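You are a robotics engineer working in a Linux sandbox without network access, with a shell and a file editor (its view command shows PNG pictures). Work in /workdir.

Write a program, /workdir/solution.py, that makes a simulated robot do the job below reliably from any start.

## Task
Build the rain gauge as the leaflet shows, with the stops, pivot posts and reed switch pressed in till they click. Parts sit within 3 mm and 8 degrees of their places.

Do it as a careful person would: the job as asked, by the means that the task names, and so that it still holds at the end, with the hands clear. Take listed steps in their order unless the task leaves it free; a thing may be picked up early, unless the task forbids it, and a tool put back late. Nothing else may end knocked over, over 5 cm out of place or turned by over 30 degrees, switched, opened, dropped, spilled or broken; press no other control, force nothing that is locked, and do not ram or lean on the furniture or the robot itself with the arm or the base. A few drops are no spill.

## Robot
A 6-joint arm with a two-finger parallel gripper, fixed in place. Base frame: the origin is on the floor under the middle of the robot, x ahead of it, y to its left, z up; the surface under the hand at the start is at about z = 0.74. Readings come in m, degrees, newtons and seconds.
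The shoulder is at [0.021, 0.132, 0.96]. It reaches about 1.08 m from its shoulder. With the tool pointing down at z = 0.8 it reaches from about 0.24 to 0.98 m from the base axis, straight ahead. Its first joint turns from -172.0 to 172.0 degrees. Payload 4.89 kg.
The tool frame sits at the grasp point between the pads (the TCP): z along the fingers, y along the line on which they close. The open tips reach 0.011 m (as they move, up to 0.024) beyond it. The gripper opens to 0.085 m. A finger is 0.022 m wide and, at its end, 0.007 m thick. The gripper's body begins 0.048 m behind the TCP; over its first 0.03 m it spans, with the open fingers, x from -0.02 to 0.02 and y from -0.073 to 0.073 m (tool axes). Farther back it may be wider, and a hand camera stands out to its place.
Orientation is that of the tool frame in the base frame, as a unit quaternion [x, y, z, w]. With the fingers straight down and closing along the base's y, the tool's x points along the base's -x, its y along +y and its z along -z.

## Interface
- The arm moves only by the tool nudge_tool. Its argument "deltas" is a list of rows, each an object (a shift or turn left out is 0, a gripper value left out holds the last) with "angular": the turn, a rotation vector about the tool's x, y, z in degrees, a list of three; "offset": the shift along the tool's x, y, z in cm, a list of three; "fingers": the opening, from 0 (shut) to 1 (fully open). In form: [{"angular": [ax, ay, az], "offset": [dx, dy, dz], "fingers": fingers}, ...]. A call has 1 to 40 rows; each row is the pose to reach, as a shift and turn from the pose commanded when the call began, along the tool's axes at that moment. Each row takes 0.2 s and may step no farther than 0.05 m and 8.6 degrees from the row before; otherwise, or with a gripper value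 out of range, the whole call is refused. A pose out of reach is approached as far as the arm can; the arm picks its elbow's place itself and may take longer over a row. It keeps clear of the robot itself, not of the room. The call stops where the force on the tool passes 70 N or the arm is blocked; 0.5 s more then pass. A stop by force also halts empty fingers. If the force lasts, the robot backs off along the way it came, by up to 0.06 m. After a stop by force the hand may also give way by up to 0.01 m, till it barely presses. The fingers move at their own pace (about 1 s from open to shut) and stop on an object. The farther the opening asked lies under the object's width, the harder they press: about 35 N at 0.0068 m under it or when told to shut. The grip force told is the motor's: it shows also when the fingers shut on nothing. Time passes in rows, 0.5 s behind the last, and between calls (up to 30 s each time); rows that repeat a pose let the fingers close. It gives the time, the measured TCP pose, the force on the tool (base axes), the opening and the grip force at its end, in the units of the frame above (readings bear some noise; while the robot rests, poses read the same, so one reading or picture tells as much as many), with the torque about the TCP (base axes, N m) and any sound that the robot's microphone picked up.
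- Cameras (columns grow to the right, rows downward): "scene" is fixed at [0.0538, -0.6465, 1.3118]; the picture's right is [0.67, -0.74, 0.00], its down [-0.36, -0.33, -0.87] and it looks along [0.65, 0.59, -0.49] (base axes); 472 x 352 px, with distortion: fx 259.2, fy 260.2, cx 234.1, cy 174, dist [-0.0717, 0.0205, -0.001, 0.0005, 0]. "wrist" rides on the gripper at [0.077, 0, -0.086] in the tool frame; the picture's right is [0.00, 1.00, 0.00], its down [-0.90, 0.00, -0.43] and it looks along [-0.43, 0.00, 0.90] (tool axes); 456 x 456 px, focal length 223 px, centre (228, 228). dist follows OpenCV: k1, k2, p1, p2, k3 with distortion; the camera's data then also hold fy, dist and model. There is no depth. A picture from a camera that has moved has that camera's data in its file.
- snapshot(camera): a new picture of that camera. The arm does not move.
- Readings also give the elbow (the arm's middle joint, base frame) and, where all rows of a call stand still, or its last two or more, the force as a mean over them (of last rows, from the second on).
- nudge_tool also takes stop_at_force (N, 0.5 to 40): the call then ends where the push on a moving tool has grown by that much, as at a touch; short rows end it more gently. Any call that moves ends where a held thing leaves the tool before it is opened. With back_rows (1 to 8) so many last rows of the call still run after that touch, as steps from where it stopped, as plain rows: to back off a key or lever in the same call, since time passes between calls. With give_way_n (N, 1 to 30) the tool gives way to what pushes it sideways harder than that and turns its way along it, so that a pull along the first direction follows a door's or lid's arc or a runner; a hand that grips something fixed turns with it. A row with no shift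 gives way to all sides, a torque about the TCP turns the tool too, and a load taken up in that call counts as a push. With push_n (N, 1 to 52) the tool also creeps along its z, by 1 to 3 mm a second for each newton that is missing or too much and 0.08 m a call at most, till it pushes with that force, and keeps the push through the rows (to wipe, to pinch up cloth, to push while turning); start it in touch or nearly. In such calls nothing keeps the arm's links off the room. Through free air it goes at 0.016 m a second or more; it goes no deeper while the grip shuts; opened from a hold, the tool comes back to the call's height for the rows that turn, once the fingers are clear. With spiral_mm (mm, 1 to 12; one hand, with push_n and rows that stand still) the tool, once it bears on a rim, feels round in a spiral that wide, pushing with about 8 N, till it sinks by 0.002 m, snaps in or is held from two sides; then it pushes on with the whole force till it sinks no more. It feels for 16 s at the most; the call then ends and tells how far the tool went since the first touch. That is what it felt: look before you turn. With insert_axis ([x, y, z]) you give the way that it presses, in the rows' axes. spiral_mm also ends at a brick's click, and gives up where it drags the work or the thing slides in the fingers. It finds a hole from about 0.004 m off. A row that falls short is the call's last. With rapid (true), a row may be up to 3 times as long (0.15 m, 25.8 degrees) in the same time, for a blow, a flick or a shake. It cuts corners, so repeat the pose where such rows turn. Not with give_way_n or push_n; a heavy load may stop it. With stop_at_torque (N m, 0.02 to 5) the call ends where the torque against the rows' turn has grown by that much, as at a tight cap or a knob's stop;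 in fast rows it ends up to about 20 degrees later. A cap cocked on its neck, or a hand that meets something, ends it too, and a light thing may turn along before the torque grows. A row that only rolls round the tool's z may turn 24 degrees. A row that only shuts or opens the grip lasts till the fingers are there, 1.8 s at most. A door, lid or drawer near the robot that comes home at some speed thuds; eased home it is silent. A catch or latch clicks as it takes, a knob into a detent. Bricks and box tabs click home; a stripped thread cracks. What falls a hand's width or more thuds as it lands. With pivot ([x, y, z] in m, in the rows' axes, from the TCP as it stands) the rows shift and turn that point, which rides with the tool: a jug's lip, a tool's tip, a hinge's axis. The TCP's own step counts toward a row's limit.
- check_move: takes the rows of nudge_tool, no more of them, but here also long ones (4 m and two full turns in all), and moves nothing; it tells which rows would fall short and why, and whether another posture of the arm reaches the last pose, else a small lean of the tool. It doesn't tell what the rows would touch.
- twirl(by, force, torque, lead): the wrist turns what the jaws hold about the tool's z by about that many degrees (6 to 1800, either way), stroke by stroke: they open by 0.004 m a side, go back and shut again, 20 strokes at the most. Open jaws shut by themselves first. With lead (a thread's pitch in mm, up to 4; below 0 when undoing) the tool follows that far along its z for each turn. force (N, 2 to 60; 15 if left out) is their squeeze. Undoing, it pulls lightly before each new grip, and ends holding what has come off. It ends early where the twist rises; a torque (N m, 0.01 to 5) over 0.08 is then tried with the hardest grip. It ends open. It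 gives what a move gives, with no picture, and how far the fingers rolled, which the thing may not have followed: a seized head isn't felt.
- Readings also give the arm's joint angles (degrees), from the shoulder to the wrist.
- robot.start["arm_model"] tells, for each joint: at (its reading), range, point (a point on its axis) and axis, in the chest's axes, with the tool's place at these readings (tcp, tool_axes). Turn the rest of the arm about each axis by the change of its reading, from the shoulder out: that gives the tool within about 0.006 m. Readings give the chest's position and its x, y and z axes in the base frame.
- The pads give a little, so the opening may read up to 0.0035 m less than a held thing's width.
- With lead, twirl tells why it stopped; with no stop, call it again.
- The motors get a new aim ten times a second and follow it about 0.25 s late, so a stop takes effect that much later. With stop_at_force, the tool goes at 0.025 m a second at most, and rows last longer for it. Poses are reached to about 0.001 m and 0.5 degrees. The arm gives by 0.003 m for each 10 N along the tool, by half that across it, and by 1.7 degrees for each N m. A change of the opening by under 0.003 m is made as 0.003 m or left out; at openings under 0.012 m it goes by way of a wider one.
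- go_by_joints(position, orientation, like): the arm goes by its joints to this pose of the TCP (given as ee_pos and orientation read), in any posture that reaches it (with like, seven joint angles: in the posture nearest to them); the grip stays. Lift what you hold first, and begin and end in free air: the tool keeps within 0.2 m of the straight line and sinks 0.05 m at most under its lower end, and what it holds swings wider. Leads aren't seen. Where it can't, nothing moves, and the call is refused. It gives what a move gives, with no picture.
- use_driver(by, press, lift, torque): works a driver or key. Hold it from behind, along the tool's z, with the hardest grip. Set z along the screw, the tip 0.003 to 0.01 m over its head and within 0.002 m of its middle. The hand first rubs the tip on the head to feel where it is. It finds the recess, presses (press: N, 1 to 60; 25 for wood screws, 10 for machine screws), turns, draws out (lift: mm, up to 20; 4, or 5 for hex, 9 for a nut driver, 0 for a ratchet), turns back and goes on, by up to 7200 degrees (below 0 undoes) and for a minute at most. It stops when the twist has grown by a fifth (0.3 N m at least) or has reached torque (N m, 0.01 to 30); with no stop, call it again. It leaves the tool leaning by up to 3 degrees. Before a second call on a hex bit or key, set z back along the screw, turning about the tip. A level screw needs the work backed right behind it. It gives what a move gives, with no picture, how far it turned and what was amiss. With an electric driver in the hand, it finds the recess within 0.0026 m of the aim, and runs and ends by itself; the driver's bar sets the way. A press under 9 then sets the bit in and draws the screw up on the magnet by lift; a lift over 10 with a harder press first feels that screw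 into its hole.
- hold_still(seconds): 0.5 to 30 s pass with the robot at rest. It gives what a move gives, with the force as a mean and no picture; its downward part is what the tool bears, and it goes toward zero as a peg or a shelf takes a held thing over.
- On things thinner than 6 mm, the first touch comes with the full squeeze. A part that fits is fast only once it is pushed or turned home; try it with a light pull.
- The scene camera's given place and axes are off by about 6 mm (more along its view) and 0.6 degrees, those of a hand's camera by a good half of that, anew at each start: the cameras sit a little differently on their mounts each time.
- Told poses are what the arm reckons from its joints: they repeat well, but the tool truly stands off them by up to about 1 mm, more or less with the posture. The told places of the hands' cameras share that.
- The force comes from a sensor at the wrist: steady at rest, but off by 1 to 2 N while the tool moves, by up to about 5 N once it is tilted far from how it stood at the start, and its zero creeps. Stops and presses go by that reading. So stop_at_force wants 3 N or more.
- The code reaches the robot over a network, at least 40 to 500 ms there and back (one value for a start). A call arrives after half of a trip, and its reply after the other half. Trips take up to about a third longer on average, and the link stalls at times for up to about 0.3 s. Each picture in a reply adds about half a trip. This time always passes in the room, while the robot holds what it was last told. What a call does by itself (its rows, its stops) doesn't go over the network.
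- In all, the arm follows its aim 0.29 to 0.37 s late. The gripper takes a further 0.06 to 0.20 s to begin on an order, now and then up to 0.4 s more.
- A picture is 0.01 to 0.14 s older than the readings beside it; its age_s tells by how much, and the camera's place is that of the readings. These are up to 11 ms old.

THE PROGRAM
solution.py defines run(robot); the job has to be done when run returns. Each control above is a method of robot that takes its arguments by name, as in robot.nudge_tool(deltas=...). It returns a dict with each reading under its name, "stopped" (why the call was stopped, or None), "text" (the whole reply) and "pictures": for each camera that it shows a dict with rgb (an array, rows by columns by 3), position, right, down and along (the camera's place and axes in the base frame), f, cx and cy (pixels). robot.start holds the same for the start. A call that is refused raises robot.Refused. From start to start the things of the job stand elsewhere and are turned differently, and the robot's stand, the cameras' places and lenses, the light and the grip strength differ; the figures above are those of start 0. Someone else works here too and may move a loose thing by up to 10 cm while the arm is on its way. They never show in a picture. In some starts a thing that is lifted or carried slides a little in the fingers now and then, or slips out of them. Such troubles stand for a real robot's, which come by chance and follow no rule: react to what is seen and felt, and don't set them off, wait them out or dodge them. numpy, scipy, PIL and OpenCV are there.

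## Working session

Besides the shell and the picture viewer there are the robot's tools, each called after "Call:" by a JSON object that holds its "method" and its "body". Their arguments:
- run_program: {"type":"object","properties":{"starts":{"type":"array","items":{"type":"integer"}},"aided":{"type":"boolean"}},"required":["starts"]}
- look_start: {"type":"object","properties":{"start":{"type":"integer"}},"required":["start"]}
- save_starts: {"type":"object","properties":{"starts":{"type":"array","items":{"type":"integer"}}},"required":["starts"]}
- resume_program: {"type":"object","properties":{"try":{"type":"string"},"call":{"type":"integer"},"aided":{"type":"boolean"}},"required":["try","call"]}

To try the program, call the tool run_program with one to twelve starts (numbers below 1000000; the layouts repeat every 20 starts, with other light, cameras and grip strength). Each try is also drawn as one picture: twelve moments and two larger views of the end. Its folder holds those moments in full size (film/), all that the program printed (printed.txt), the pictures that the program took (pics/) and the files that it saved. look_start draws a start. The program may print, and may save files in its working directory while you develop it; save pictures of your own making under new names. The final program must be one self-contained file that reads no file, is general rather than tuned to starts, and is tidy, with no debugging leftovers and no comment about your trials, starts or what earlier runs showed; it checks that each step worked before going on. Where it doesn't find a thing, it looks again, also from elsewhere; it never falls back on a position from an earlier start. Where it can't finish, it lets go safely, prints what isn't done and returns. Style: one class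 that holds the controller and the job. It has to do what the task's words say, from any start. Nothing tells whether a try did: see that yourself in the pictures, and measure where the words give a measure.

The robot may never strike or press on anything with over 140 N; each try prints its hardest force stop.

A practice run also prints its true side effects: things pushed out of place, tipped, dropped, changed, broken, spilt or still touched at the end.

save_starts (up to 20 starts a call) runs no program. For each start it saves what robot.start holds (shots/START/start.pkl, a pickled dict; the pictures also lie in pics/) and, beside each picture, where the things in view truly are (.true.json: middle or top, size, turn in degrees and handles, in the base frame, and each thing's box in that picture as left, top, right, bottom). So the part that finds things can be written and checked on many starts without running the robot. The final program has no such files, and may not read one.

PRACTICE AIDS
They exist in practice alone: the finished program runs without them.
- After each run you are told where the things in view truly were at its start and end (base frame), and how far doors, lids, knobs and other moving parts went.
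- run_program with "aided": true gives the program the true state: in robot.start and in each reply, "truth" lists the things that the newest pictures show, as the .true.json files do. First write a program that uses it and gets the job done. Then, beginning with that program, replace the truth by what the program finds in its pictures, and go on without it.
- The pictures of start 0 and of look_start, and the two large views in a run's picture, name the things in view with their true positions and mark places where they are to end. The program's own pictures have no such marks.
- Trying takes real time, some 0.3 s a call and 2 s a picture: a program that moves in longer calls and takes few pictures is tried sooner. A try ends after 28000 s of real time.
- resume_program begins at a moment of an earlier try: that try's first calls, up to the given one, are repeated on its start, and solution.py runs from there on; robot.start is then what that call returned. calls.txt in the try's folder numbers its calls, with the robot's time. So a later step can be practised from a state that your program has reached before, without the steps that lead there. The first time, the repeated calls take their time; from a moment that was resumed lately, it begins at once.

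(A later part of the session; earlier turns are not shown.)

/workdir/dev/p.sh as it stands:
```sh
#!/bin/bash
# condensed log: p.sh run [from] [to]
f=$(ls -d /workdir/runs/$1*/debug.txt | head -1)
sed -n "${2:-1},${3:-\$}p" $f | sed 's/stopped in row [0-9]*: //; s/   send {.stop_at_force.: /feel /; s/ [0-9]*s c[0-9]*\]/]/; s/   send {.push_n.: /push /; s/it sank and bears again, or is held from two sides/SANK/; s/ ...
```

```bash
cd /workdir && ls runs | tail -15 && W=170 dev/p.sh 034_start73 | head -150
```

```text
031_start61
031_start62
032_start63
032_start64
032_start65
032_start66
032_start67
032_start68
033_start66
034_start69
034_start70
034_start71
034_start72
034_start73
034_start85
[98] base (604.7,-259.8,760.2) corr (-0.2,1.4,-5.8)
[98] body (108.0,254.6,38.8) t0 1.46 | funnel (115.0,-275.1,18.7) t0 1.83 | bucket (-19.8,174.6,3.5) t0 1.66 | filter (168.8,100.8,13.4) t0 1.34 | post (-133.0,112.1,-11.
[106] inspect stop (-112.9,160.6,-3.6) t90 1.44 moved (-0.6,0.2,0.4) views [32, 33]
[106] pick stop lean 10 roll -68 cost 0.7 open 21 depth 10.4
[112] feel 6} left (0.4,0.1,0.3) F [0.  0.4 0.5] w21.1  
[116]    send shut w12.0 g33 at (-112.1,161.3,17.3) t170 
[117]   held w12.0 view 34
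[119] feel 4} left (-0.3,0.4,-4.4) F [0.  0.3 0.6] w12.0 TOUCH 
[119]   let go at (-179.8,-0.5,-13.6) t90
[128] inspect stop (-181.5,0.9,-14.1) t90 1.47 moved (-1.5,0.9,-0.1) views [35, 36]
[128] pick stop lean 55 roll -81 cost 2.5 open 21 depth 7.8
[136] feel 6} left (0.2,-0.6,-0.0) F [-0.8  0.2  0. ] w21.6  
[140]    send shut w12.0 g33 at (-172.8,16.4,5.5) t125 
[141]   held w12.0 view 37
[146]   hold change (tool) (-0.2,0.0,-0.1) 0.1deg like 0.87 view 38
[146]   host off (-0.2,-0.1,0.2)
[150] feel 6} left (-0.0,0.3,-3.7) F [-0.2  0.7  0.7] w12.0 TOUCH 
[150]   let go at (-0.4,-23.5,11.0) t0
[159] inspect stop (0.1,-23.3,10.6) t0 1.46 moved (0.5,0.1,-0.4) views [39, 40]
[161]    send shut w0.0 g24 at (0.0,-23.4,54.8) t179 
[165] feel 6} left (-0.1,0.1,-4.9) F [0.3 0.6 0.7] w0.0 TOUCH 
[166] push 20} left (-0.2,0.3,0.9) F [-3.4  4.  20.9] w0.0  
[167] push 32} left (0.4,-0.5,0.8) F [-6.2  5.9 32.5] w0.0  {'heard': 'snap'}
[177] inspect stop (-35.1,355.2,-3.7) t90 1.38 moved (-0.5,1.6,-0.2) views [41, 42]
[177] pick stop lean 55 roll -12 cost 2.4 open 21 depth 7.8
[185] feel 6} left (0.0,0.3,0.4) F [-0.8  1.6 -1.5] w21.6  
[189]    send shut w11.5 g32 at (-51.7,353.6,17.2) t125 
[190]   held w11.5 view 43
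[195]   hold change (tool) (-0.2,0.1,-0.1) 0.0deg like 1.22 view 44
[195]   host off (0.2,-0.0,-0.0)
[199] feel 6} left (-0.2,0.4,-4.4) F [ 0.9 -0.3  1.6] w11.5 TOUCH 
[199]   let go at (0.4,22.6,11.4) t0
[208] inspect stop (-0.2,22.8,9.9) t0 1.47 moved (-0.6,0.3,-1.5) views [45, 46]
[211]    send shut w0.0 g24 at (0.2,22.5,54.8) t180 
[215] feel 6} left (0.1,0.4,-5.5) F [0.7 0.6 0.6] w0.0 TOUCH 
[216] push 20} left (-0.2,-0.3,1.3) F [-3.6  3.8 21.6] w0.0  {'heard': 'snap'}
[226] inspect screen (-87.3,246.7,-2.6) t0 1.85 moved (-0.5,0.1,0.3) views [47, 48]
[226] pick screen lean 0 roll -2 cost 0.8 open 29 depth 8.0
[234] feel 6} left (-0.3,0.1,-0.2) F [ 0.2  0.3 -0.2] w28.5  
[238]    send shut w20.0 g33 at (-87.5,246.7,20.0) t180 
[239]   held w20.0 view 49
[244]   hold change (tool) (0.2,0.1,0.2) 0.3deg like 1.14 view 50
[244]   host off (0.1,-0.3,0.1)
[248] feel 6} left (-0.2,0.2,-2.2) F [0.5 0.1 0.6] w20.0 TOUCH 
[248]   let go at (0.4,-47.4,7.3) t0
[257] inspect screen (0.6,-47.1,6.9) t0 1.60 moved (0.3,0.3,-0.4) views [51, 52]
[265] inspect screen (-130.4,339.6,-8.6) t39 1.82 moved (-0.9,0.2,0.7) views [53, 54]
[265] pick screen lean 19 roll -6 cost 1.2 open 29 depth 8.6
[273] feel 6} left (-0.4,0.2,0.1) F [ 0.4  1.  -0.1] w29.1  
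[277]    send shut w20.0 g33 at (-147.2,340.0,10.2) t161 
[278]   held w20.0 view 55
[283]   hold change (tool) (0.2,0.1,0.2) 0.4deg like 1.15 view 56
[283]   host off (0.1,-0.1,0.0)
[285] feel 6} left (-0.2,0.3,-2.9) F [0.4 0.  1. ] w20.0 TOUCH 
[285]   let go at (0.3,46.7,7.9) t0
[294] inspect screen (-0.0,46.8,7.4) t0 1.65 moved (-0.3,0.1,-0.5) views [57, 58]
[302] inspect post (-133.5,112.3,-11.5) t107 1.51 moved (-0.5,0.2,0.2) views [59, 60]
[302] pick post lean 7 roll 2 cost 1.1 open 25 depth 5.8
[310] feel 6} left (-0.9,-1.0,0.0) F [0.2 0.6 0. ] w25.6  
[314]    send shut w16.0 g33 at (-146.3,123.6,8.5) t173 
[315]   held w16.0 view 61
[317] feel 4} left (0.8,0.2,-4.5) F [0.7 0.5 0.6] w16.0 TOUCH 
[317]   let go at (-200.9,-0.2,-15.4) t90
[326] inspect post (-200.4,0.0,-15.9) t90 1.53 moved (-0.4,0.0,0.1) views [62, 63]
[326] pick post lean 60 roll -77 cost 2.3 open 25 depth 10.8
[334] feel 6} left (-0.2,-0.3,0.2) F [-0.6  0.5  0.8] w25.3  
[338]    send shut w16.0 g33 at (-189.8,20.1,4.5) t120 
[339]   held w16.0 view 64
[343]   hold change (tool) (-0.3,-0.0,-0.2) 0.0deg like 1.20 view 65
[343]   host off (0.1,0.0,0.1)
[347] feel 6} left (-0.4,0.4,-10.7) F [-0.1  1.  -1.1] w16.0 TOUCH 
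[348] feel 12} left (-0.6,0.2,-10.3) F [ 0.2  1.  -0.9] w16.0 TOUCH 
[349] push 10, 'spiral_mm': 3} left (2.9,-1.1,7.6) F [-1.6  6.1  7.7] w16.0  {'went': [-0.0021, 0.0012, -0.0008]}
[349]   let go at (-23.9,-0.0,17.6) t1
[358] inspect post (-22.4,-0.1,17.7) t0 1.48 moved (1.4,-0.1,0.1) views [66, 67]
[360]    send shut w0.0 g24 at (-22.5,-0.9,70.1) t180 
[364] feel 6} left (-0.4,-0.5,-5.0) F [0.2 1.  1.3] w0.0 TOUCH 
[365] push 20} left (-0.1,0.1,1.6) F [-1.8  3.4 17.5] w0.0  {'heard': 'snap'}
[375] inspect post (-113.9,192.7,-6.2) t90 1.55 moved (-0.4,0.1,0.2) views [68, 69]
[375] pick post lean 60 roll 13 cost 2.4 open 25 depth 9.3
[381] feel 6} left (0.3,0.2,0.3) F [ 0.7 -0.6  1.6] w24.8  
[385]    send shut w16.0 g32 at (-104.5,173.6,13.8) t120 
[386]   held w16.0 view 70
[391]   hold change (tool) (0.5,0.1,0.4) 0.2deg like 1.15 view 71
[391]   host off (-0.3,0.1,0.2)
[395] feel 6} left (0.4,0.2,-3.6) F [ 0.3 -0.1  2. ] w16.0 TOUCH 
[395]   let go at (21.4,0.0,18.2) t0
[404] inspect post (21.7,0.5,17.6) t0 1.44 moved (0.3,0.5,-0.7) views [72, 73]
[406]    send shut w0.0 g27 at (20.8,0.7,69.7) t180 
[410] feel 6} left (-0.5,0.8,-4.9) F [0.3 0.3 0.6] w0.0 TOUCH 
[411] push 20} left (-0.3,0.4,0.5) F [-2.   1.8 20.2] w0.0  
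[412] push 32} left (0.3,-0.3,1.0) F [-3.4  3.8 31.5] w0.0  {'heard': 'snap'}
[422] inspect bucket (-20.1,174.7,3.3) t0 1.54 moved (-0.2,0.0,-0.2) views [74, 75]
[422] pick bucket lean 0 roll 66 cost 0.2 open 41 depth 19.5
[430] feel 6} left (0.0,0.2,0.1) F [0.3 0.6 0.4] w41.3  
[434]    send shut w32.0 g33 at (-19.7,175.3,23.2) t180 
[435]   held w32.0 view 76
[438] feel 4} left (0.4,-0.7,-3.7) F [0.  0.5 0.9] w32.0 TOUCH 
[438]   let go at (-230.4,0.7,-6.8) t0
[447] inspect bucket (-230.2,0.9,-6.3) t0 1.60 moved (-0.2,0.9,0.2) views [77, 78]
>>> INJECT flip side (-230.0,-0.0,24.0) t98
[447] pick bucket lean 40 roll 41 cost -1.0 open 62 depth 29.4
[455] feel 6} left (0.1,0.6,0.4) F [-0.7  0.9 -0.3] w62.1  
[459]    send shut w56.0 g33 at (-230.1,5.9,3.5) t140 
[460]   held w56.0 view 79
[464] feel 4} left (0.2,-0.2,-3.9) F [-0.3  0.9 -1. ] w56.0 TOUCH 
[464]   let go at (-230.2,0.2,23.9) t98
[479] inspect bucket (-243.9,-11.7,7.7) t68 1.00 moved (-13.9,-11.7,-16.3) views [82, 83]
[479] pick bucket lean 40 roll 41 cost -1.0 open 84 depth 46.8
>>> Mishap: the bucket has moved.
[484]   recover: w84.8 at (-234.4,-17.8,41.2) t140  
[491] inspect bucket (-245.3,-18.3,3.7) t81 1.12 moved (-1.4,-6.6,-5.3) views [85, 86]
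[491] pick bucket lean 40 roll -19 cost -1.0 open 84 depth 47.2
[499] feel 6} left (0.8,0.7,-10.0) F [ 0.1 -0.5  2.3] w85.1 TOUCH 
>>> Mishap: the fingers met something on their way to the bucket.
[499]   recover: w85.1 at (-244.1,-10.4,15.2) t140 the force on the tool changed by as much as was asked; the commanded pose now lies on the row's line, as far along as t
[506] inspect bucket (-249.6,-24.7,-6.0) t152 1.43 moved (-4.3,-6.4,-9.8) views [88, 89]
[506] pick bucket lean 0 roll -130 cost -1.0 open 55 depth 28.6
[513] feel 6} left (0.2,0.2,0.0) F [-0.1  0.7  1. ] w56.0  
[517]    send shut w49.6 g32 at (-252.5,-24.1,12.3) t179 
[518]   held w49.6 view 90
[520] feel 4} left (0.3,-0.4,-4.1) F [-0.1  0.   1.6] w49.3 TOUCH 
[520]   let go at (-230.3,0.4,-5.8) t152
[529] inspect bucket (-230.0,-0.5,-5.8) t151 1.41 moved (0.0,-0.5,0.2) views [91, 92]
[529] pick bucket lean 40 roll -10 cost -1.0 open 76 depth 42.8
[538] feel 6} left (-0.2,0.2,0.1) F [ 0.5 -0.5  1.7] w76.0  
[542]    send shut w59.2 g28 at (-220.2,-6.0,16.9) t140 
>>> Mishap: the bucket slipped.
[543]   recover: w37.1 at (-222.3,-7.5,36.4) t140  
>>> Mishap: the bucket slipped.
[544]   recover: w12.5 at (-224.4,-6.1,69.8) t140  
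[545] feel 4} left (-0.1,0.4,-84.1) F [ 0.3 -0.1  2.1] w12.0 TOUCH 
[545]   let go at (-230.7,-2.3,49.5) t152
[578] seek bucket [('(-184.3,30.1,-6.3) t152', (1.38))]
>>> Mishap: a bucket was not where it was expected.
[578]   recover: w85.1 at (-204.3,-34.7,139.0) t180  
[585] inspect bucket (-184.7,30.0,-6.4) t152 1.49 moved (-0.4,-0.0,-0.2) views [103, 104]
[585] pick bucket lean 0 roll -40 cost -1.0 open 56 depth 30.6
[593] feel 6} left (-0.2,0.1,0.2) F [0.1 0.5 0.5] w56.0  
[597]    send shut w49.6 g33 at (-184.8,28.4,12.8) t180 
[598]   held w49.6 view 105
[600] feel 4} left (0.0,-0.3,-3.4) F [0.1 0.4 1. ] w49.6 TOUCH 
[600]   let go at (-230.0,0.3,-6.5) t152
[609] inspect bucket (-228.2,0.9,-5.6) t152 1.49 moved (1.8,0.9,0.3) views [106, 107]
[609] pick bucket lean 40 roll 32 cost -1.0 open 64 depth 40.3
[618] feel 6} left (-0.3,0.1,0.1) F [-1.   0.5  0. ] w64.0  
[622]    send shut w47.7 g25 at (-229.5,16.8,19.9) t139 
>>> Mishap: the bucket slipped.
[623]   recover: w27.5 at (-225.3,16.3,34.8) t140  
>>> Mishap: the bucket slipped.
```

```bash
cd /workdir && cat dev/make.sh && wc -l src/*.py && python3 dev/lint.py
```

```text
#!/bin/bash
# usage: make.sh [extra files...]   (no args: clean solution)
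cd /workdir; cat src/*.py "$@" > solution.py; python3 -m py_compile solution.py && wc -l solution.py; rm -rf __pycache__
  151 src/a_geometry.py
  230 src/b_kit.py
  278 src/c_vision.py
  302 src/d_find.py
  287 src/e_plan.py
  606 src/f_job.py
 1854 total
unused global run
unused global run
unused arg _send r
unused arg _send b
unused arg _send opening
unused arg _look b
unused arg _stock r
unused arg _stock b
unused arg _pick r
unused arg _pick b
unused arg _pick t
unused arg _pick p
unused arg _mh r
unused arg _mho b
undefined []
no docstring: ['unit', 'turn', 'pose', 'inverse', 'apply', 'shifted', 'angle_between', 'distance_between', 'turn_between', 'rod', 'tube', 'block', 'slot', 'tenon', 'places', 'cells', 'project', 'read_pixels', 'edge_normals', 'edge_weights', 'spots_around', 'is_large', 'resting_attitudes', 'upturned', 'alike', 'leaning_directions', 'sight_is_free', 'run', '_mm', '_rel', 'print', '_say', '_wrap', '_send', '_count', 'make_view', '_look', '_stock', '_insp', '_pickb', '_pick', '_mh', '_mho', '_checkpoint', 'cloth_relief', '_restore', 'run', '_faulty', '_flip', 'piece', 'box', 'ears_shown', 'judged', 'best', '__init__', 'tool', 'width', 'set_fingers', 'rise', 'of_kind', 'seat_pose', 'free_seats', 'forget', 'look', 'survey', 'put_down', 'park', 'new', 'is_new', 'is_done', 'try_at', 'leeway', 'stands_higher_than']
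```

```bash
cd /workdir && dev/make.sh && python3 dev/lint.py && awk 'length>120' solution.py | wc -l && cat src/f_job.py | head -330
```

```text
1854 solution.py
unused global run
undefined []
no docstring: ['unit', 'turn', 'pose', 'inverse', 'apply', 'shifted', 'angle_between', 'distance_between', 'turn_between', 'rod', 'tube', 'block', 'slot', 'tenon', 'places', 'cells', 'project', 'read_pixels', 'edge_normals', 'edge_weights', 'spots_around', 'is_large', 'resting_attitudes', 'upturned', 'alike', 'leaning_directions', 'sight_is_free', 'run', 'piece', 'box', 'ears_shown', 'judged', 'best', '__init__', 'tool', 'width', 'set_fingers', 'rise', 'of_kind', 'seat_pose', 'free_seats', 'forget', 'look', 'survey', 'put_down', 'park', 'is_new', 'is_done', 'try_at', 'leeway', 'stands_higher_than']
0


# ---------------------------------------------------------------- the job

LOOKOUT_HEIGHT = 0.3
LOOKOUTS = [(0.6, -0.15), (0.72, -0.15), (0.6, 0.1), (0.6, -0.4), (0.45, -0.15)]
TALLEST_LOOSE = 0.125
CLOTH_GIVE = 8
SHUT = 1.5 * MM
TOUCH = 6
GUARD = 10
PRESSES = 20, 32, 43, 52
STEPS_PER_SEAT = 16
TRUST = 0.25


def make_thing(kind, where, score):
    """A part on the table. seat: the index of its seat once it is fitted; snags: how often the fingers
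    met something on their way to it."""
    return SimpleNamespace(kind=kind, pose=where, likeness=score, seat=None, tries=0, snags=0)


class GaugeBuilder:
    """Finds the kit with the wrist camera and fits its parts in the leaflet's order. A step that goes
    wrong raises RuntimeError; the robot then frees its hand, looks again and retries."""

    def __init__(self, robot):
        self.robot = robot
        self.reading = robot.start
        self.correction = np.eye(4)
        self.white = None
        self.base = None
        self.ground = np.full(MAP_CELLS, 0.74, np.float32)
        self.base_views = []
        self.things = []
        self.held = None
        self.clicked = False
        self.shunned = deque(maxlen=3)
        self.survey_margins = cycle((0.08, 0.03, 0.13))

    # ------------------------------------------------------------ moving

    @property
    def tool(self):
        return pose(self.reading["ee_pos"], Rotation.from_quat(self.reading["orientation"]).as_matrix())

    @property
    def width(self):
        return float(np.clip(self.reading["gripper_width"], 0, OPENING))

    def send(self, path, opening=None, **options):
        """One call of nudge_tool through the given poses."""
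        back, rows = inverse(self.tool), []
        for step in back @ np.array(path):
            rows.append({"offset": (step[:3, 3] * 100).tolist(),
                         "angular": Rotation.from_matrix(step[:3, :3]).as_rotvec(degrees=True).tolist()})
            if opening is not None:
                rows[-1]["fingers"] = float(np.clip(opening / OPENING, 0, 1))
        self.reading = self.robot.nudge_tool(deltas=rows, **options)
        self.clicked |= "snap" in str(self.reading.get("heard"))
        if self.held and self.width < max(self.held.width - 4 * MM, SHUT):
            self.held.width = self.width
            raise RuntimeError(f"the {self.held.thing.kind.name} slipped")

    def follow(self, path, pace=None):
        """Moves through the poses, in free air."""
        pace = pace or (0.02 if self.held else 0.04)
        while path:
            rows, previous = [], self.tool
            while path and len(rows) < 40 and turn_between(self.tool, previous) < 150:
                count = np.ceil(max(distance_between(previous, path[0]) / pace, turn_between(previous, path[0]) / 8, 1))
                previous = between(previous, path[0], 1 / count)
                rows.append(previous)
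                path = path[int(count == 1):]
            self.send(rows)
            if self.reading["stopped"] or distance_between(self.tool, previous) > 12 * MM:
                raise RuntimeError(f"a move fell short: {self.reading['stopped'] or 'out of reach'}")

    def reach(self, goal, pace=None):
        """Moves straight to the pose and corrects what is left of the way."""
        for _ in range(3):
            self.follow([goal], pace)
            if distance_between(self.tool, goal) < 0.3 * MM and turn_between(self.tool, goal) < 0.3:
                break

    def feel(self, goal, force=TOUCH):
        """Moves slowly towards the pose till something pushes back; the reading tells if it did."""
        count = int(np.clip(distance_between(self.tool, goal) / (2 * MM), 2, 40))
        self.send([between(self.tool, goal, (k + 1) / count) for k in range(count)], stop_at_force=force)

    def set_fingers(self, opening):
        self.send([self.tool] * 3, opening)

    def rise(self, height):
        self.follow([shifted(self.tool, height * way_out(self.tool))], 0.01)

    def travel(self, goal, opening=None):
        """Goes up, across and, by feel, down to the pose, clear of everything known. An empty hand goes
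        far only at a height where a thing that someone has moved can't be in its way."""
        load = pose()[None, :3, 3]
        if self.held:
            load = apply(inverse(self.held.hold), self.held.thing.kind.shape.points)
        careful = not self.held and np.linalg.norm((goal - self.tool)[:2, 3]) > 0.12
        room = self.blind_room() if careful else self.room()
        width = max(self.width, opening or 0)
        path = plan_route(room, self.tool, goal, width, load)
        if path is None:
            halfway = tool_pose(np.r_[0.7 * (self.tool + goal)[:2, 3] / 2, self.ground.min() + 0.22], -Z, 0)
            legs = [plan_route(room, a, b, width, load) for a, b in ((self.tool, halfway), (halfway, goal))]
            if None in legs:
                raise RuntimeError("there is no free way for the hand")
            path = legs[0] + legs[1]
        if distance_between(self.tool, path[0]) > 2 * MM:
            self.follow(path[:1])
        if opening is not None and opening > self.width + 3 * MM:
            self.set_fingers(opening)
        self.follow(path[1:])
        if opening is not None and opening < self.width - 3 * MM:
            self.set_fingers(opening)
        if distance_between(self.tool, goal) > 2 * MM:
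            self.feel(goal, GUARD)
            if self.reading["stopped"]:
                raise RuntimeError("the hand met something on its way down")

    # ------------------------------------------------------------ what is known of the table

    def solids(self, without=None):
        """The (shape, pose) pairs of all parts that lie about or are fitted."""
        held = self.held and self.held.thing
        return [(thing.kind.shape, thing.pose) for thing in self.things if thing is not without and thing is not held]

    def relief(self, without=None):
        """The relief of all but one part; the more tries that one has taken, the nearer to cloth the hand may go."""
        if self.base is None:
            return self.ground
        give = CLOTH_GIVE * min(without.tries, 4) if without else 0
        fixtures = [(shape, self.base) for shape in (BOARD, NESTS, LEAFLET, BASE)]
        return raise_relief(cv2.erode(self.ground, np.ones((2 * give + 1,) * 2)), fixtures + self.solids(without))

    def room(self, without=None):
        """The room round all but one part; where the fingers have snagged on their way to it, they keep further off."""
        if self.base is None:
            return self.blind_room()
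        return make_room(widened(self.relief(without), 2 * (without.snags % 3) if without else 0), self.shunned)

    def blind_room(self):
        """The room in which a loose part may stand anywhere."""
        room = make_room(np.maximum(self.relief(), self.ground.min() + TALLEST_LOOSE), ())
        room.ceiling -= TALLEST_LOOSE
        return room

    def of_kind(self, kind):
        return [thing for thing in self.things if thing.kind is kind]

    def seat_pose(self, kind, index):
        host = self.base if kind.host == "base" else next(t.pose for t in self.things if t.kind.name == kind.host)
        return host @ kind.seats[index]

    def free_seats(self, kind):
        return [index for index in range(len(kind.seats)) if all(t.seat != index for t in self.of_kind(kind))]

    def missing(self, kinds):
        """These kinds, each as often as it has free seats."""
        return [kind for kind in kinds for _ in self.free_seats(kind)]

    def forget(self, thing):
        self.things = [other for other in self.things if other is not thing]

    # ------------------------------------------------------------ looking

    def look(self):
        self.send([self.tool])
        picture = self.robot.snapshot(camera="wrist")["pictures"]["wrist"]
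        return make_view(picture, self.tool, self.width, self.correction, self.white)

    def look_at(self, point, distance, room, avoid=(), prefer=None):
        """A list with one view of the point, from none of the directions to avoid; empty if there is no room."""
        tool = plan_view(room, self.tool, point, distance, avoid, prefer)
        if tool is None:
            return []
        self.travel(tool, OPENING)
        return [self.look()]

    def find_base(self):
        """Finds the base in its jig by its red socket and its outline."""
        height = self.ground.min() + LOOKOUT_HEIGHT
        self.follow([shifted(self.tool, (height - self.tool[2, 3]) * Z)])
        for x, y in LOOKOUTS:
            self.travel(pose((x, y, height), DOWN), OPENING)
            view = self.look()
            where = spot_base(view, self.ground.min())
            if where is not None:
                self.base, self.white, self.base_views = where, view.white, [view]
                return
        raise RuntimeError("the base can't be found")

    def overfly(self, points):
        """Views of the table round the points, taken from over any loose part."""
        room, height = self.blind_room(), self.ground.min() + TALLEST_LOOSE
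        return [view for point in points for view in self.look_at(np.r_[point[:2], height], 0.125, room)]

    def survey(self, margin=0):
        rows = np.arange(-0.2 - margin, 0.13, 0.15)
        columns = np.linspace(-0.39 - margin, 0.39 + margin, 6 + round(margin / 0.08))
        return self.overfly([apply(self.base, (x, y, 0)) for k, x in enumerate(rows) for y in columns[::(-1) ** k]])

    def calibrate_camera(self, room, attitudes):
        """Looks at the base with the hand turned and leaning, to learn how the camera sits on its mount."""
        for bearing, lean in attitudes:
            axes = self.base[:3, :3] @ turn(Z, bearing) @ turn(Y, lean) @ DOWN
            tools = [pose(self.base[:3, 3] - axes @ (0.02, 0, back), axes) for back in np.arange(0.06, 0.2, 0.01)]
            tool = next((tool for tool in tools if clearance(room, tool, OPENING, room.hand) > 12 * MM), None)
            if tool is not None:
                self.travel(tool, OPENING)
                self.base_views.append(self.look())
                self.base, self.correction = calibrate(SOCKETS, self.base, self.base_views, self.correction, (6, 4, 2))
        self.base, self.correction = calibrate(SOCKETS, self.base, self.base_views, self.correction, (1.5, 1))

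    def map_ground(self, views):
        """Maps the table with any cloth that lies on it."""
        for view in views:
            view.camera = view.told @ self.correction
        self.ground = cloth_relief(views + self.base_views[:1], self.base)

    def map_table(self, views):
        """Maps the ground and all the parts on it anew."""
        self.map_ground(views)
        self.things = []
        for kind in SEARCH_ORDER:
            self.things += self.search(kind, views, self.base[:3, 3], 0.53)

    def take_stock(self):
        """Learns the camera's mount and where the base and all the parts are."""
        self.find_base()
        views = self.survey()
        self.base_views += [view for view in views if in_sight(view, SOCKETS.points + self.base[:3, 3]).mean() > 0.8]
        self.base, self.correction = calibrate(BASE, self.base, self.base_views, self.correction, (6, 4, 3, 2))
        self.calibrate_camera(self.blind_room(), [(-45, 0), (-90, 20), (0, 25), (45, 0), (90, 20)])
        self.map_ground(views)
        for point, direction in cloth_sightlines(self.ground, self.base):
            views += self.look_at(point, 0.14, self.blind_room(), prefer=direction)
        self.map_table(views)
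        self.calibrate_camera(self.room(), [(90, 0), (45, 25), (0, -20), (-45, 25), (-90, 0)])
        self.map_table(views)

    def search(self, kind, views, centre, radius):
        """The missing parts of a kind that the views show, the likeliest first: in their berths, anywhere
        within radius of the centre, or dropped into the funnel."""
        missing = len(kind.seats) - len(self.of_kind(kind))
        relief, covers, found = self.relief(), self.solids() + [(NESTS, self.base)], []

        def is_new(point):
            return all(np.linalg.norm((t.pose[:3, 3] - point)[:2]) > 8 * MM for t in found + self.of_kind(kind))

        def is_done():
            return sum(thing.likeness > CLEARLY for thing in found) >= missing

        def try_at(point, spread, trust):
            chosen = best_views(views, point, 4)
            if chosen and not is_done():
                score, where = locate(kind, point, spread, chosen, relief, covers)
                if score > 0.8 and is_new(where[:3, 3]):
                    found.append(make_thing(kind, where, score + trust))

        for berth in self.berths(kind):
            chosen = best_views(views, berth[:3, 3], 4)
            if chosen and is_new(berth[:3, 3]) and distance_between(berth, pose(centre)) < radius:
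                where = refine(kind, berth, chosen, covers, (2, 1))
                score = likeness(kind, where, chosen, covers)
                if score > 1 and alike(kind, where, berth):
                    found.append(make_thing(kind, where, score + TRUST))
        if not is_done():
            spots = spots_around(centre, radius, 2.5 * MM)
            x, y, _ = apply(inverse(self.base), np.column_stack([spots, np.zeros(len(spots))])).T
            spots = spots[(x > -0.4) & (x < 0.205) & (np.abs(y) < 0.6)]
            known = [(shape, self.base) for shape in [SOCKETS, JIG, LABEL] + [NESTS] * (kind is not FUNNEL)]
            known += self.solids() + [(kind.shape, thing.pose) for thing in found]
            for point in likely_spots(kind, views, relief, spots, known, 14 if kind is SCREEN else missing + 3):
                if is_new(point):
                    try_at(point, 8 * MM + kind.shape.radius / 4, 0)
        for funnel in self.of_kind(FUNNEL) * (not is_large(kind)):
            for aside in [turn(Z, bearing) @ X for bearing in range(0, 360, 45)] if kind is SPIKE else [0]:
                try_at(funnel.pose[:3, 3] + 35 * MM * aside, 20 * MM, TRUST * (kind is SPIKE))
        return sorted(found, key=lambda thing: -thing.likeness)[:missing]

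    def berths(self, kind):
        """The poses of a kind in its nests and, once its host is fitted, in its free seats."""
        hosted = kind.host == "base" or any(t.kind.name == kind.host and t.seat is not None for t in self.things)
        return ([self.base @ nest for nest in kind.nests]
                + [self.seat_pose(kind, index) for index in self.free_seats(kind) if hosted])

    def seek(self, kind, near=None):
        """Looks for the missing parts of a kind: round where one was last, else all over the table."""
        views, found = [], []
        if near is not None:
            views = self.overfly(near + 0.075 * np.array([-X - Y, -X + Y, X + Y, X - Y, 0 * X]))
            found = self.search(kind, views, near, 0.18)
        if not found or found[0].likeness < CLEARLY:
            found = self.search(kind, views + self.survey(next(self.survey_margins)), self.base[:3, 3], 0.65) or found
        if not found:
            raise RuntimeError(f"a {kind.name} can't be found")
        self.things += found

    def notice_moves(self, views, besides=None):
        """Finds again any loose part that the views should show and don't."""
        for thing in [t for t in self.things if t.seat is None and t is not besides]:
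            kind, covers = thing.kind, self.solids(thing)
            seeing = [view for view in views if distance_between(view.camera, thing.pose) < 0.2 + 2 * kind.shape.radius
                      and share_seen(kind.shape, thing.pose, view, covers) > (0.4 if is_large(kind) else 0.9)]
            if seeing:
                where = fit(kind.shape, thing.pose, seeing, (3, 1.5), covers, level_leeway(1.5 * MM, 2))
                if likeness(kind, where, seeing, covers) < 0.4:
                    print(f"A {kind.name} is no longer where it was.")
                    self.forget(thing)
                    self.seek(kind, thing.pose[:3, 3])

    def look_over(self, thing, earlier):
        """Near views of a part from two or three sides, other sides than in the earlier views."""
        kind, room, views = thing.kind, self.room(), []
        top = np.r_[thing.pose[:2, 3], apply(thing.pose, kind.shape.corners)[:, 2].max()]
        distance = 0.135 + kind.shape.radius / 2
        end_on = [thing.pose[:3, 2]] * (kind is SPIKE)
        for _ in range(2):
            views += self.look_at(top, distance, room, end_on + sides_of(top, earlier + views))
        for end in SIDES:
            if kind.mark and abs(right_way_up(kind, thing.pose, views)) < 0.5:
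                views += self.look_at(top, distance, room, prefer=unit(end * thing.pose[:3, 2] + 1.1 * Z))
        return views

    def inspect(self, thing):
```

```bash
cd /workdir && sed -n 331,620p src/f_job.py
```

```text
        """Measures a part's pose from near by; if it isn't there, searches for it."""
        kind, place, views = thing.kind, thing.pose[:3, 3], []
        berths = [berth for berth in self.berths(kind) if np.linalg.norm(berth[:2, 3] - place[:2]) < 12 * MM]
        covers = self.solids(thing) + [(NESTS, self.base), (SOCKETS, self.base)]
        for _ in range(2):
            views = self.look_over(thing, views)
            score, where = locate(kind, place, 10 * MM, views, self.relief(thing), covers, [thing.pose] + berths)
            if score >= 1:
                thing.pose, thing.likeness = where, score
                return self.notice_moves(views, thing)
        self.forget(thing)
        self.seek(kind, place)
        raise RuntimeError(f"a {kind.name} was not where it was expected")

    # ------------------------------------------------------------ handling

    def pick(self, thing, plan):
        """Takes the part as planned, after a last look from over it, and lifts it."""
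        kind, covers = thing.kind, self.solids(thing) + [(NESTS, self.base)]
        goal = plan.source @ plan.hold
        self.travel(shifted(goal, HOVER * way_out(goal)), plan.opening)
        view = self.look()
        where = fit(kind.shape, plan.source, [view], (3, 2, 1), covers, sight_leeway(view, plan.source, 1.2 * MM))
        if likeness(kind, where, [view], covers) < 0.45 and share_seen(kind.shape, where, view, covers) > 0.5:
            raise RuntimeError(f"the {kind.name} has moved")
        goal = where @ plan.hold
        self.reach(shifted(goal, 16 * MM * way_out(goal)))
        self.feel(goal)
        if self.reading["stopped"]:
            if distance_between(self.tool, goal) > 2.5 * MM:
                thing.snags += 1
                raise RuntimeError(f"the fingers met something on their way to the {kind.name}")
            self.rise(0.6 * MM)
        else:
            self.reach(goal)
        hold = inverse(shifted(where, self.tool[:3, 1] * (self.tool[:3, 1] @ (self.tool - goal)[:3, 3]))) @ self.tool
        self.set_fingers(0)
        if self.width < SHUT or plan.width and not -3.5 * MM < self.width - plan.width < 2.5 * MM:
            self.set_fingers(plan.opening)
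            raise RuntimeError(f"the fingers did not close on the {kind.name} as planned")
        self.held, thing.snags = SimpleNamespace(thing=thing, hold=hold, width=self.width, refuge=where), 0
        lifted = shifted(self.tool, (kind.entry + 12 * MM) * way_out(self.tool))
        if distance_between(where, self.base) < 0.12 and not is_large(kind):
            self.lift_gently(between(self.tool, lifted, 0.6))
        self.follow([lifted], 0.01)

    def lift_gently(self, goal):
        """Lifts the held part, but lets go again if the base would come up with it."""
        start, name = self.tool, self.held.thing.kind.name
        self.feel(goal, 3.5)
        if self.reading["stopped"]:
            self.feel(start)
            self.let_go()
            raise RuntimeError(f"the {name} is stuck")

    def measure_hold(self, view):
        """Corrects the held part's pose in the fingers, in which it may have slid down or swung."""
        kind, tool, reaches = self.held.thing.kind, self.tool, (4, 2.5, 1.5, 1)
        where, closing, sag = tool @ inverse(self.held.hold), tool[:3, 1], -way_out(tool)

        def leeway(slide, angle):
            shifts = [slide * sag, 0.7 * MM * np.cross(closing, sag), 0.3 * MM * closing]
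            twists = [np.r_[shift, 0, 0, 0] for shift in shifts] + [np.r_[0, 0, 0, np.radians(angle) * closing]]
            return None if kind is BODY or kind is FUNNEL else twists

        pads = apply(tool, (0, 0, tip_reach(self.width) - 4 * MM))
        moves = [pose(pads + slide * MM * sag, turn(closing, angle)) @ pose(-pads)
                 for slide, angle in ((3, 0), (6, 0), (10, 0), (2, 10), (2, -10))]
        poses = [fit(kind.shape, where, [view], reaches, leeway=leeway(0.7 * MM, 1.2))]
        poses += [fit(kind.shape, move @ where, [view], reaches, leeway=leeway(3 * MM, 6)) for move in moves]
        scores = [likeness(kind, where, [view], ()) for where in poses]
        self.held.hold = inverse(poses[np.argmax([scores[0] + 0.22] + scores[1:])]) @ tool

    def measure_host(self, kind, view):
        """How far this view shows the part's host to stand off its known pose, as a pose to put before it."""
        host = next((thing for thing in self.things if thing.kind.name == kind.host), None)
        shape, known = (host.kind.shape, host.pose) if host else (SOCKETS, self.base)
        covers = self.solids(host) + [(kind.shape, self.tool @ inverse(self.held.hold))]
        return fit(shape, known, [view], (3, 2, 1), covers, level_leeway(0.5 * MM, 0.2)) @ inverse(known)

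    def let_go(self):
        """Opens the fingers on the part where it is and draws the hand up."""
        thing, hold, width = self.held.thing, self.held.hold, self.held.width
        thing.pose, self.held = self.tool @ inverse(hold), None
        self.set_fingers(max(width + RELEASE, 14 * MM))
        self.rise(HOVER)

    def insert(self, seat):
        """Carries the held part to its seat, lowers it in by feel and lets go."""
        kind = self.held.thing.kind
        self.travel(shifted(seat @ self.held.hold, (kind.entry + 20 * MM) * Z))
        view = self.look()
        self.measure_hold(view)
        goal = self.measure_host(kind, view) @ seat @ self.held.hold
        self.reach(shifted(goal, (kind.entry + 3 * MM) * Z))

        def stands_higher_than(height):
            return not self.clicked and self.tool[2, 3] - goal[2, 3] > height

        for force in (TOUCH, 2 * TOUCH):
            if stands_higher_than(kind.proud + 1.5 * MM):
                self.feel(shifted(goal, -2 * MM * Z), force)
        if stands_higher_than(0.6 * kind.entry):
            self.send([self.tool] * 3, push_n=10, spiral_mm=3, insert_axis=(-self.tool[2, :3]).tolist())
        if stands_higher_than(kind.entry - 0.5 * MM):
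            raise RuntimeError(f"the {kind.name} did not go into its seat")
        self.let_go()

    def press(self, thing):
        """Presses a part with the tips of the shut fingers, harder and harder till it clicks."""
        room = self.room(thing)
        top = apply(thing.pose, thing.kind.shape.corners[:, 2].max() * Z)
        tools = [pose(top + tip_reach(0) * Z, self.base[:3, :3] @ turn(Z, bearing) @ DOWN) for bearing in (90, -90)]
        tools = [tool for tool in tools if clearance(room, tool, 0) > -2 * MM]
        if not tools:
            raise RuntimeError(f"there is no room to press the {thing.kind.name}")
        goal = min(tools, key=lambda tool: abs(arm_posture(tool)[1] - arm_posture(self.tool)[1]))
        self.travel(shifted(goal, 12 * MM * Z), 0)
        self.reach(shifted(goal, 4 * MM * Z))
        self.feel(shifted(goal, -5 * MM * Z))
        for force in PRESSES:
            if not self.clicked:
                self.send([self.tool] * 6, push_n=force)
        self.back_off()
        if not self.clicked:
            raise RuntimeError(f"the {thing.kind.name} did not click")

    def back_off(self):
        """Draws the hand up from whatever it may be pressing on."""
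        self.send([shifted(self.tool, 10 * MM * k * Z) for k in range(1, 5)])

    def set_aside(self, thing, targets):
        """Moves a part that can't be brought to the targets from where it lies to a spot from which it can.
        Failing that, it is pinched anyhow and taken into the open, or, if it lies there already, tipped over."""
        kind, room = thing.kind, self.room(thing)
        spot = free_spot(kind, room, self.base)
        in_the_open = np.linalg.norm((thing.pose[:3, 3] - spot)[:2]) < 30 * MM
        for rotation in stages(kind, spot, targets, room, self.tool):
            poses = releases(kind, spot, rotation)
            is_there = in_the_open and misfit(kind, thing.pose, poses[0])[1] < 12
            if not is_there and (plan := plan_transfer(kind, thing.pose, poses, room, self.tool)):
                return self.move(thing, plan, poses[plan.target], poses[0])
        plan = plan_pinch(kind, thing.pose, room, -thing.pose[:3, 2] if in_the_open else -Z)
        if plan is None:
            raise RuntimeError(f"the {kind.name} can't be gripped where it lies")
        target = tipped(kind, spot, plan, room) if in_the_open else resting(kind, spot, thing.pose[:3, :3])
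        self.move(thing, plan, target, target)

    def move(self, thing, plan, target, settled):
        """Takes the part as planned and lets it go at the target, from which it should settle to the other pose."""
        self.pick(thing, plan)
        self.held.refuge = target
        self.put_down(target)
        thing.pose = settled

    def put_down(self, target):
        goal = target @ self.held.hold
        self.travel(shifted(goal, 50 * MM * Z))
        self.feel(shifted(goal, -4 * MM * Z), 4)
        self.let_go()

    def seat_under(self, thing):
        """The index of the free seat in which the part sits, or None."""
        return next((index for index in self.free_seats(thing.kind)
                     if is_seated(thing.kind, thing.pose, self.seat_pose(thing.kind, index))), None)

    def bring(self, thing):
        """Puts the part into a free seat if it can be brought there in one go, else sets it aside."""
        kind = thing.kind
        thing.pose = surfaced(self.relief(thing), kind, thing.pose)
        seats = [spun for index in self.free_seats(kind)[:2] for spun in spins(kind, self.seat_pose(kind, index))]
        targets = [shifted(seat, kind.proud * Z) for seat in seats]
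        plan = plan_transfer(kind, thing.pose, targets, self.room(thing), self.tool)
        if plan is None:
            return self.set_aside(thing, targets)
        self.pick(thing, plan)
        self.insert(seats[plan.target])

    def fit_part(self, kind):
        """One step towards filling a seat of that kind: looks at a part, then moves, presses or accepts it."""
        loose = [thing for thing in self.of_kind(kind) if thing.seat is None]
        if not loose:
            return self.seek(kind)
        thing = min(loose, key=lambda t: (t.tries // 4, -t.tries, distance_between(t.pose, self.tool)))
        thing.tries += 1
        if thing.tries > 5 and thing.likeness < CLEARLY:
            self.forget(thing)
            return self.seek(kind, thing.pose[:3, 3])
        self.inspect(thing)
        index = self.seat_under(thing)
        if index is None:
            self.clicked = False
            return self.bring(thing)
        if kind.proud and not self.clicked:
            self.press(thing)
        thing.seat, thing.pose, self.clicked = index, self.seat_pose(kind, index), False
        self.shunned.clear()

    def recheck(self, kinds):
        """Looks at the parts of these kinds that merely rest in their seats; one that has left it counts as loose."""
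        things = [thing for thing in self.things if thing.kind in kinds and not thing.kind.proud]
        top = np.r_[self.base[:2, 3], max(thing.pose[2, 3] for thing in things)]
        room, views = self.room(), []
        for _ in range(2):
            views += self.look_at(top, 0.17, room, sides_of(top, views))
        for thing in things:
            kind, place, covers = thing.kind, thing.pose[:3, 3], self.solids(thing) + [(SOCKETS, self.base)]
            seeing = [view for view in views if share_seen(kind.shape, thing.pose, view, covers) > 0.4]
            if not seeing and not is_large(kind):
                seeing = self.look_at(place, 0.15, room, prefer=unit(unit((place - top) * (1, 1, 0)) + 1.5 * Z))
            where = fit(kind.shape, thing.pose, seeing, (3, 2, 1), covers)
            if seeing and (likeness(kind, where, seeing, covers) < 1 or not alike(kind, where, thing.pose)):
                print(f"A {kind.name} may have left its seat.")
                thing.seat, thing.tries = None, 1

    def recover(self):
        """After a mishap: sets a held part down, or looks for one that has dropped, and draws the hand up."""
        held, place = self.held, self.tool[:3, 3]
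        if held and held.width < SHUT:
            self.held = None
            self.forget(held.thing)
            self.back_off()
            self.seek(held.thing.kind, place)
            if held.thing.kind is BODY:
                self.recheck(INSIDE)
        elif held and held.refuge is not None:
            refuge, held.refuge = held.refuge, None
            self.back_off()
            self.put_down(refuge)
        elif held:
            self.feel(pose(np.r_[place[:2], self.ground.min()], self.tool[:3, :3]), 4)
            self.let_go()
        else:
            self.back_off()

    def attempt(self, action, *arguments):
        """Does something and recovers from any mishap; tells whether it went smoothly."""
        for count in range(4):
            try:
                self.recover() if count else action(*arguments)
                return not count
            except (RuntimeError, ValueError, self.robot.Refused) as mishap:
                print(f"Mishap: {mishap}.")
                self.shunned.append(self.tool)
        return False

    def fill(self, kinds):
        """Fills the free seats of these kinds, in their order, as long as it gets on; tells whether all are filled."""
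        idle = 0
        while idle < STEPS_PER_SEAT and (missing := self.missing(kinds)):
            self.attempt(self.fit_part, missing[0])
            idle = 0 if len(self.missing(kinds)) < len(missing) else idle + 1
        return not self.missing(kinds)

    def complete(self, kinds, checked):
        """Fills all seats of these kinds and looks the checked ones over; tells whether all are in place."""
        for _ in range(3):
            if not self.fill(kinds):
                return False
            if self.attempt(self.recheck, checked) and not self.missing(kinds):
                return True
        return self.fill(kinds)

    def park(self):
        self.travel(pose((*(self.tool if self.base is None else self.base)[:2, 3] - (0.19, 0), 1.04), DOWN), OPENING)

    def build(self):
        """The whole job: first what goes inside, then the body with what it carries."""
        if not (any(self.attempt(self.take_stock) for _ in range(3))
                and self.complete(INSIDE, INSIDE) and self.complete(LEAFLET_STEPS, OUTSIDE)):
            print("Not fitted:", ", ".join(kind.name for kind in self.missing(LEAFLET_STEPS)))
        self.attempt(self.park)


def run(robot):
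    GaugeBuilder(robot).build()
```

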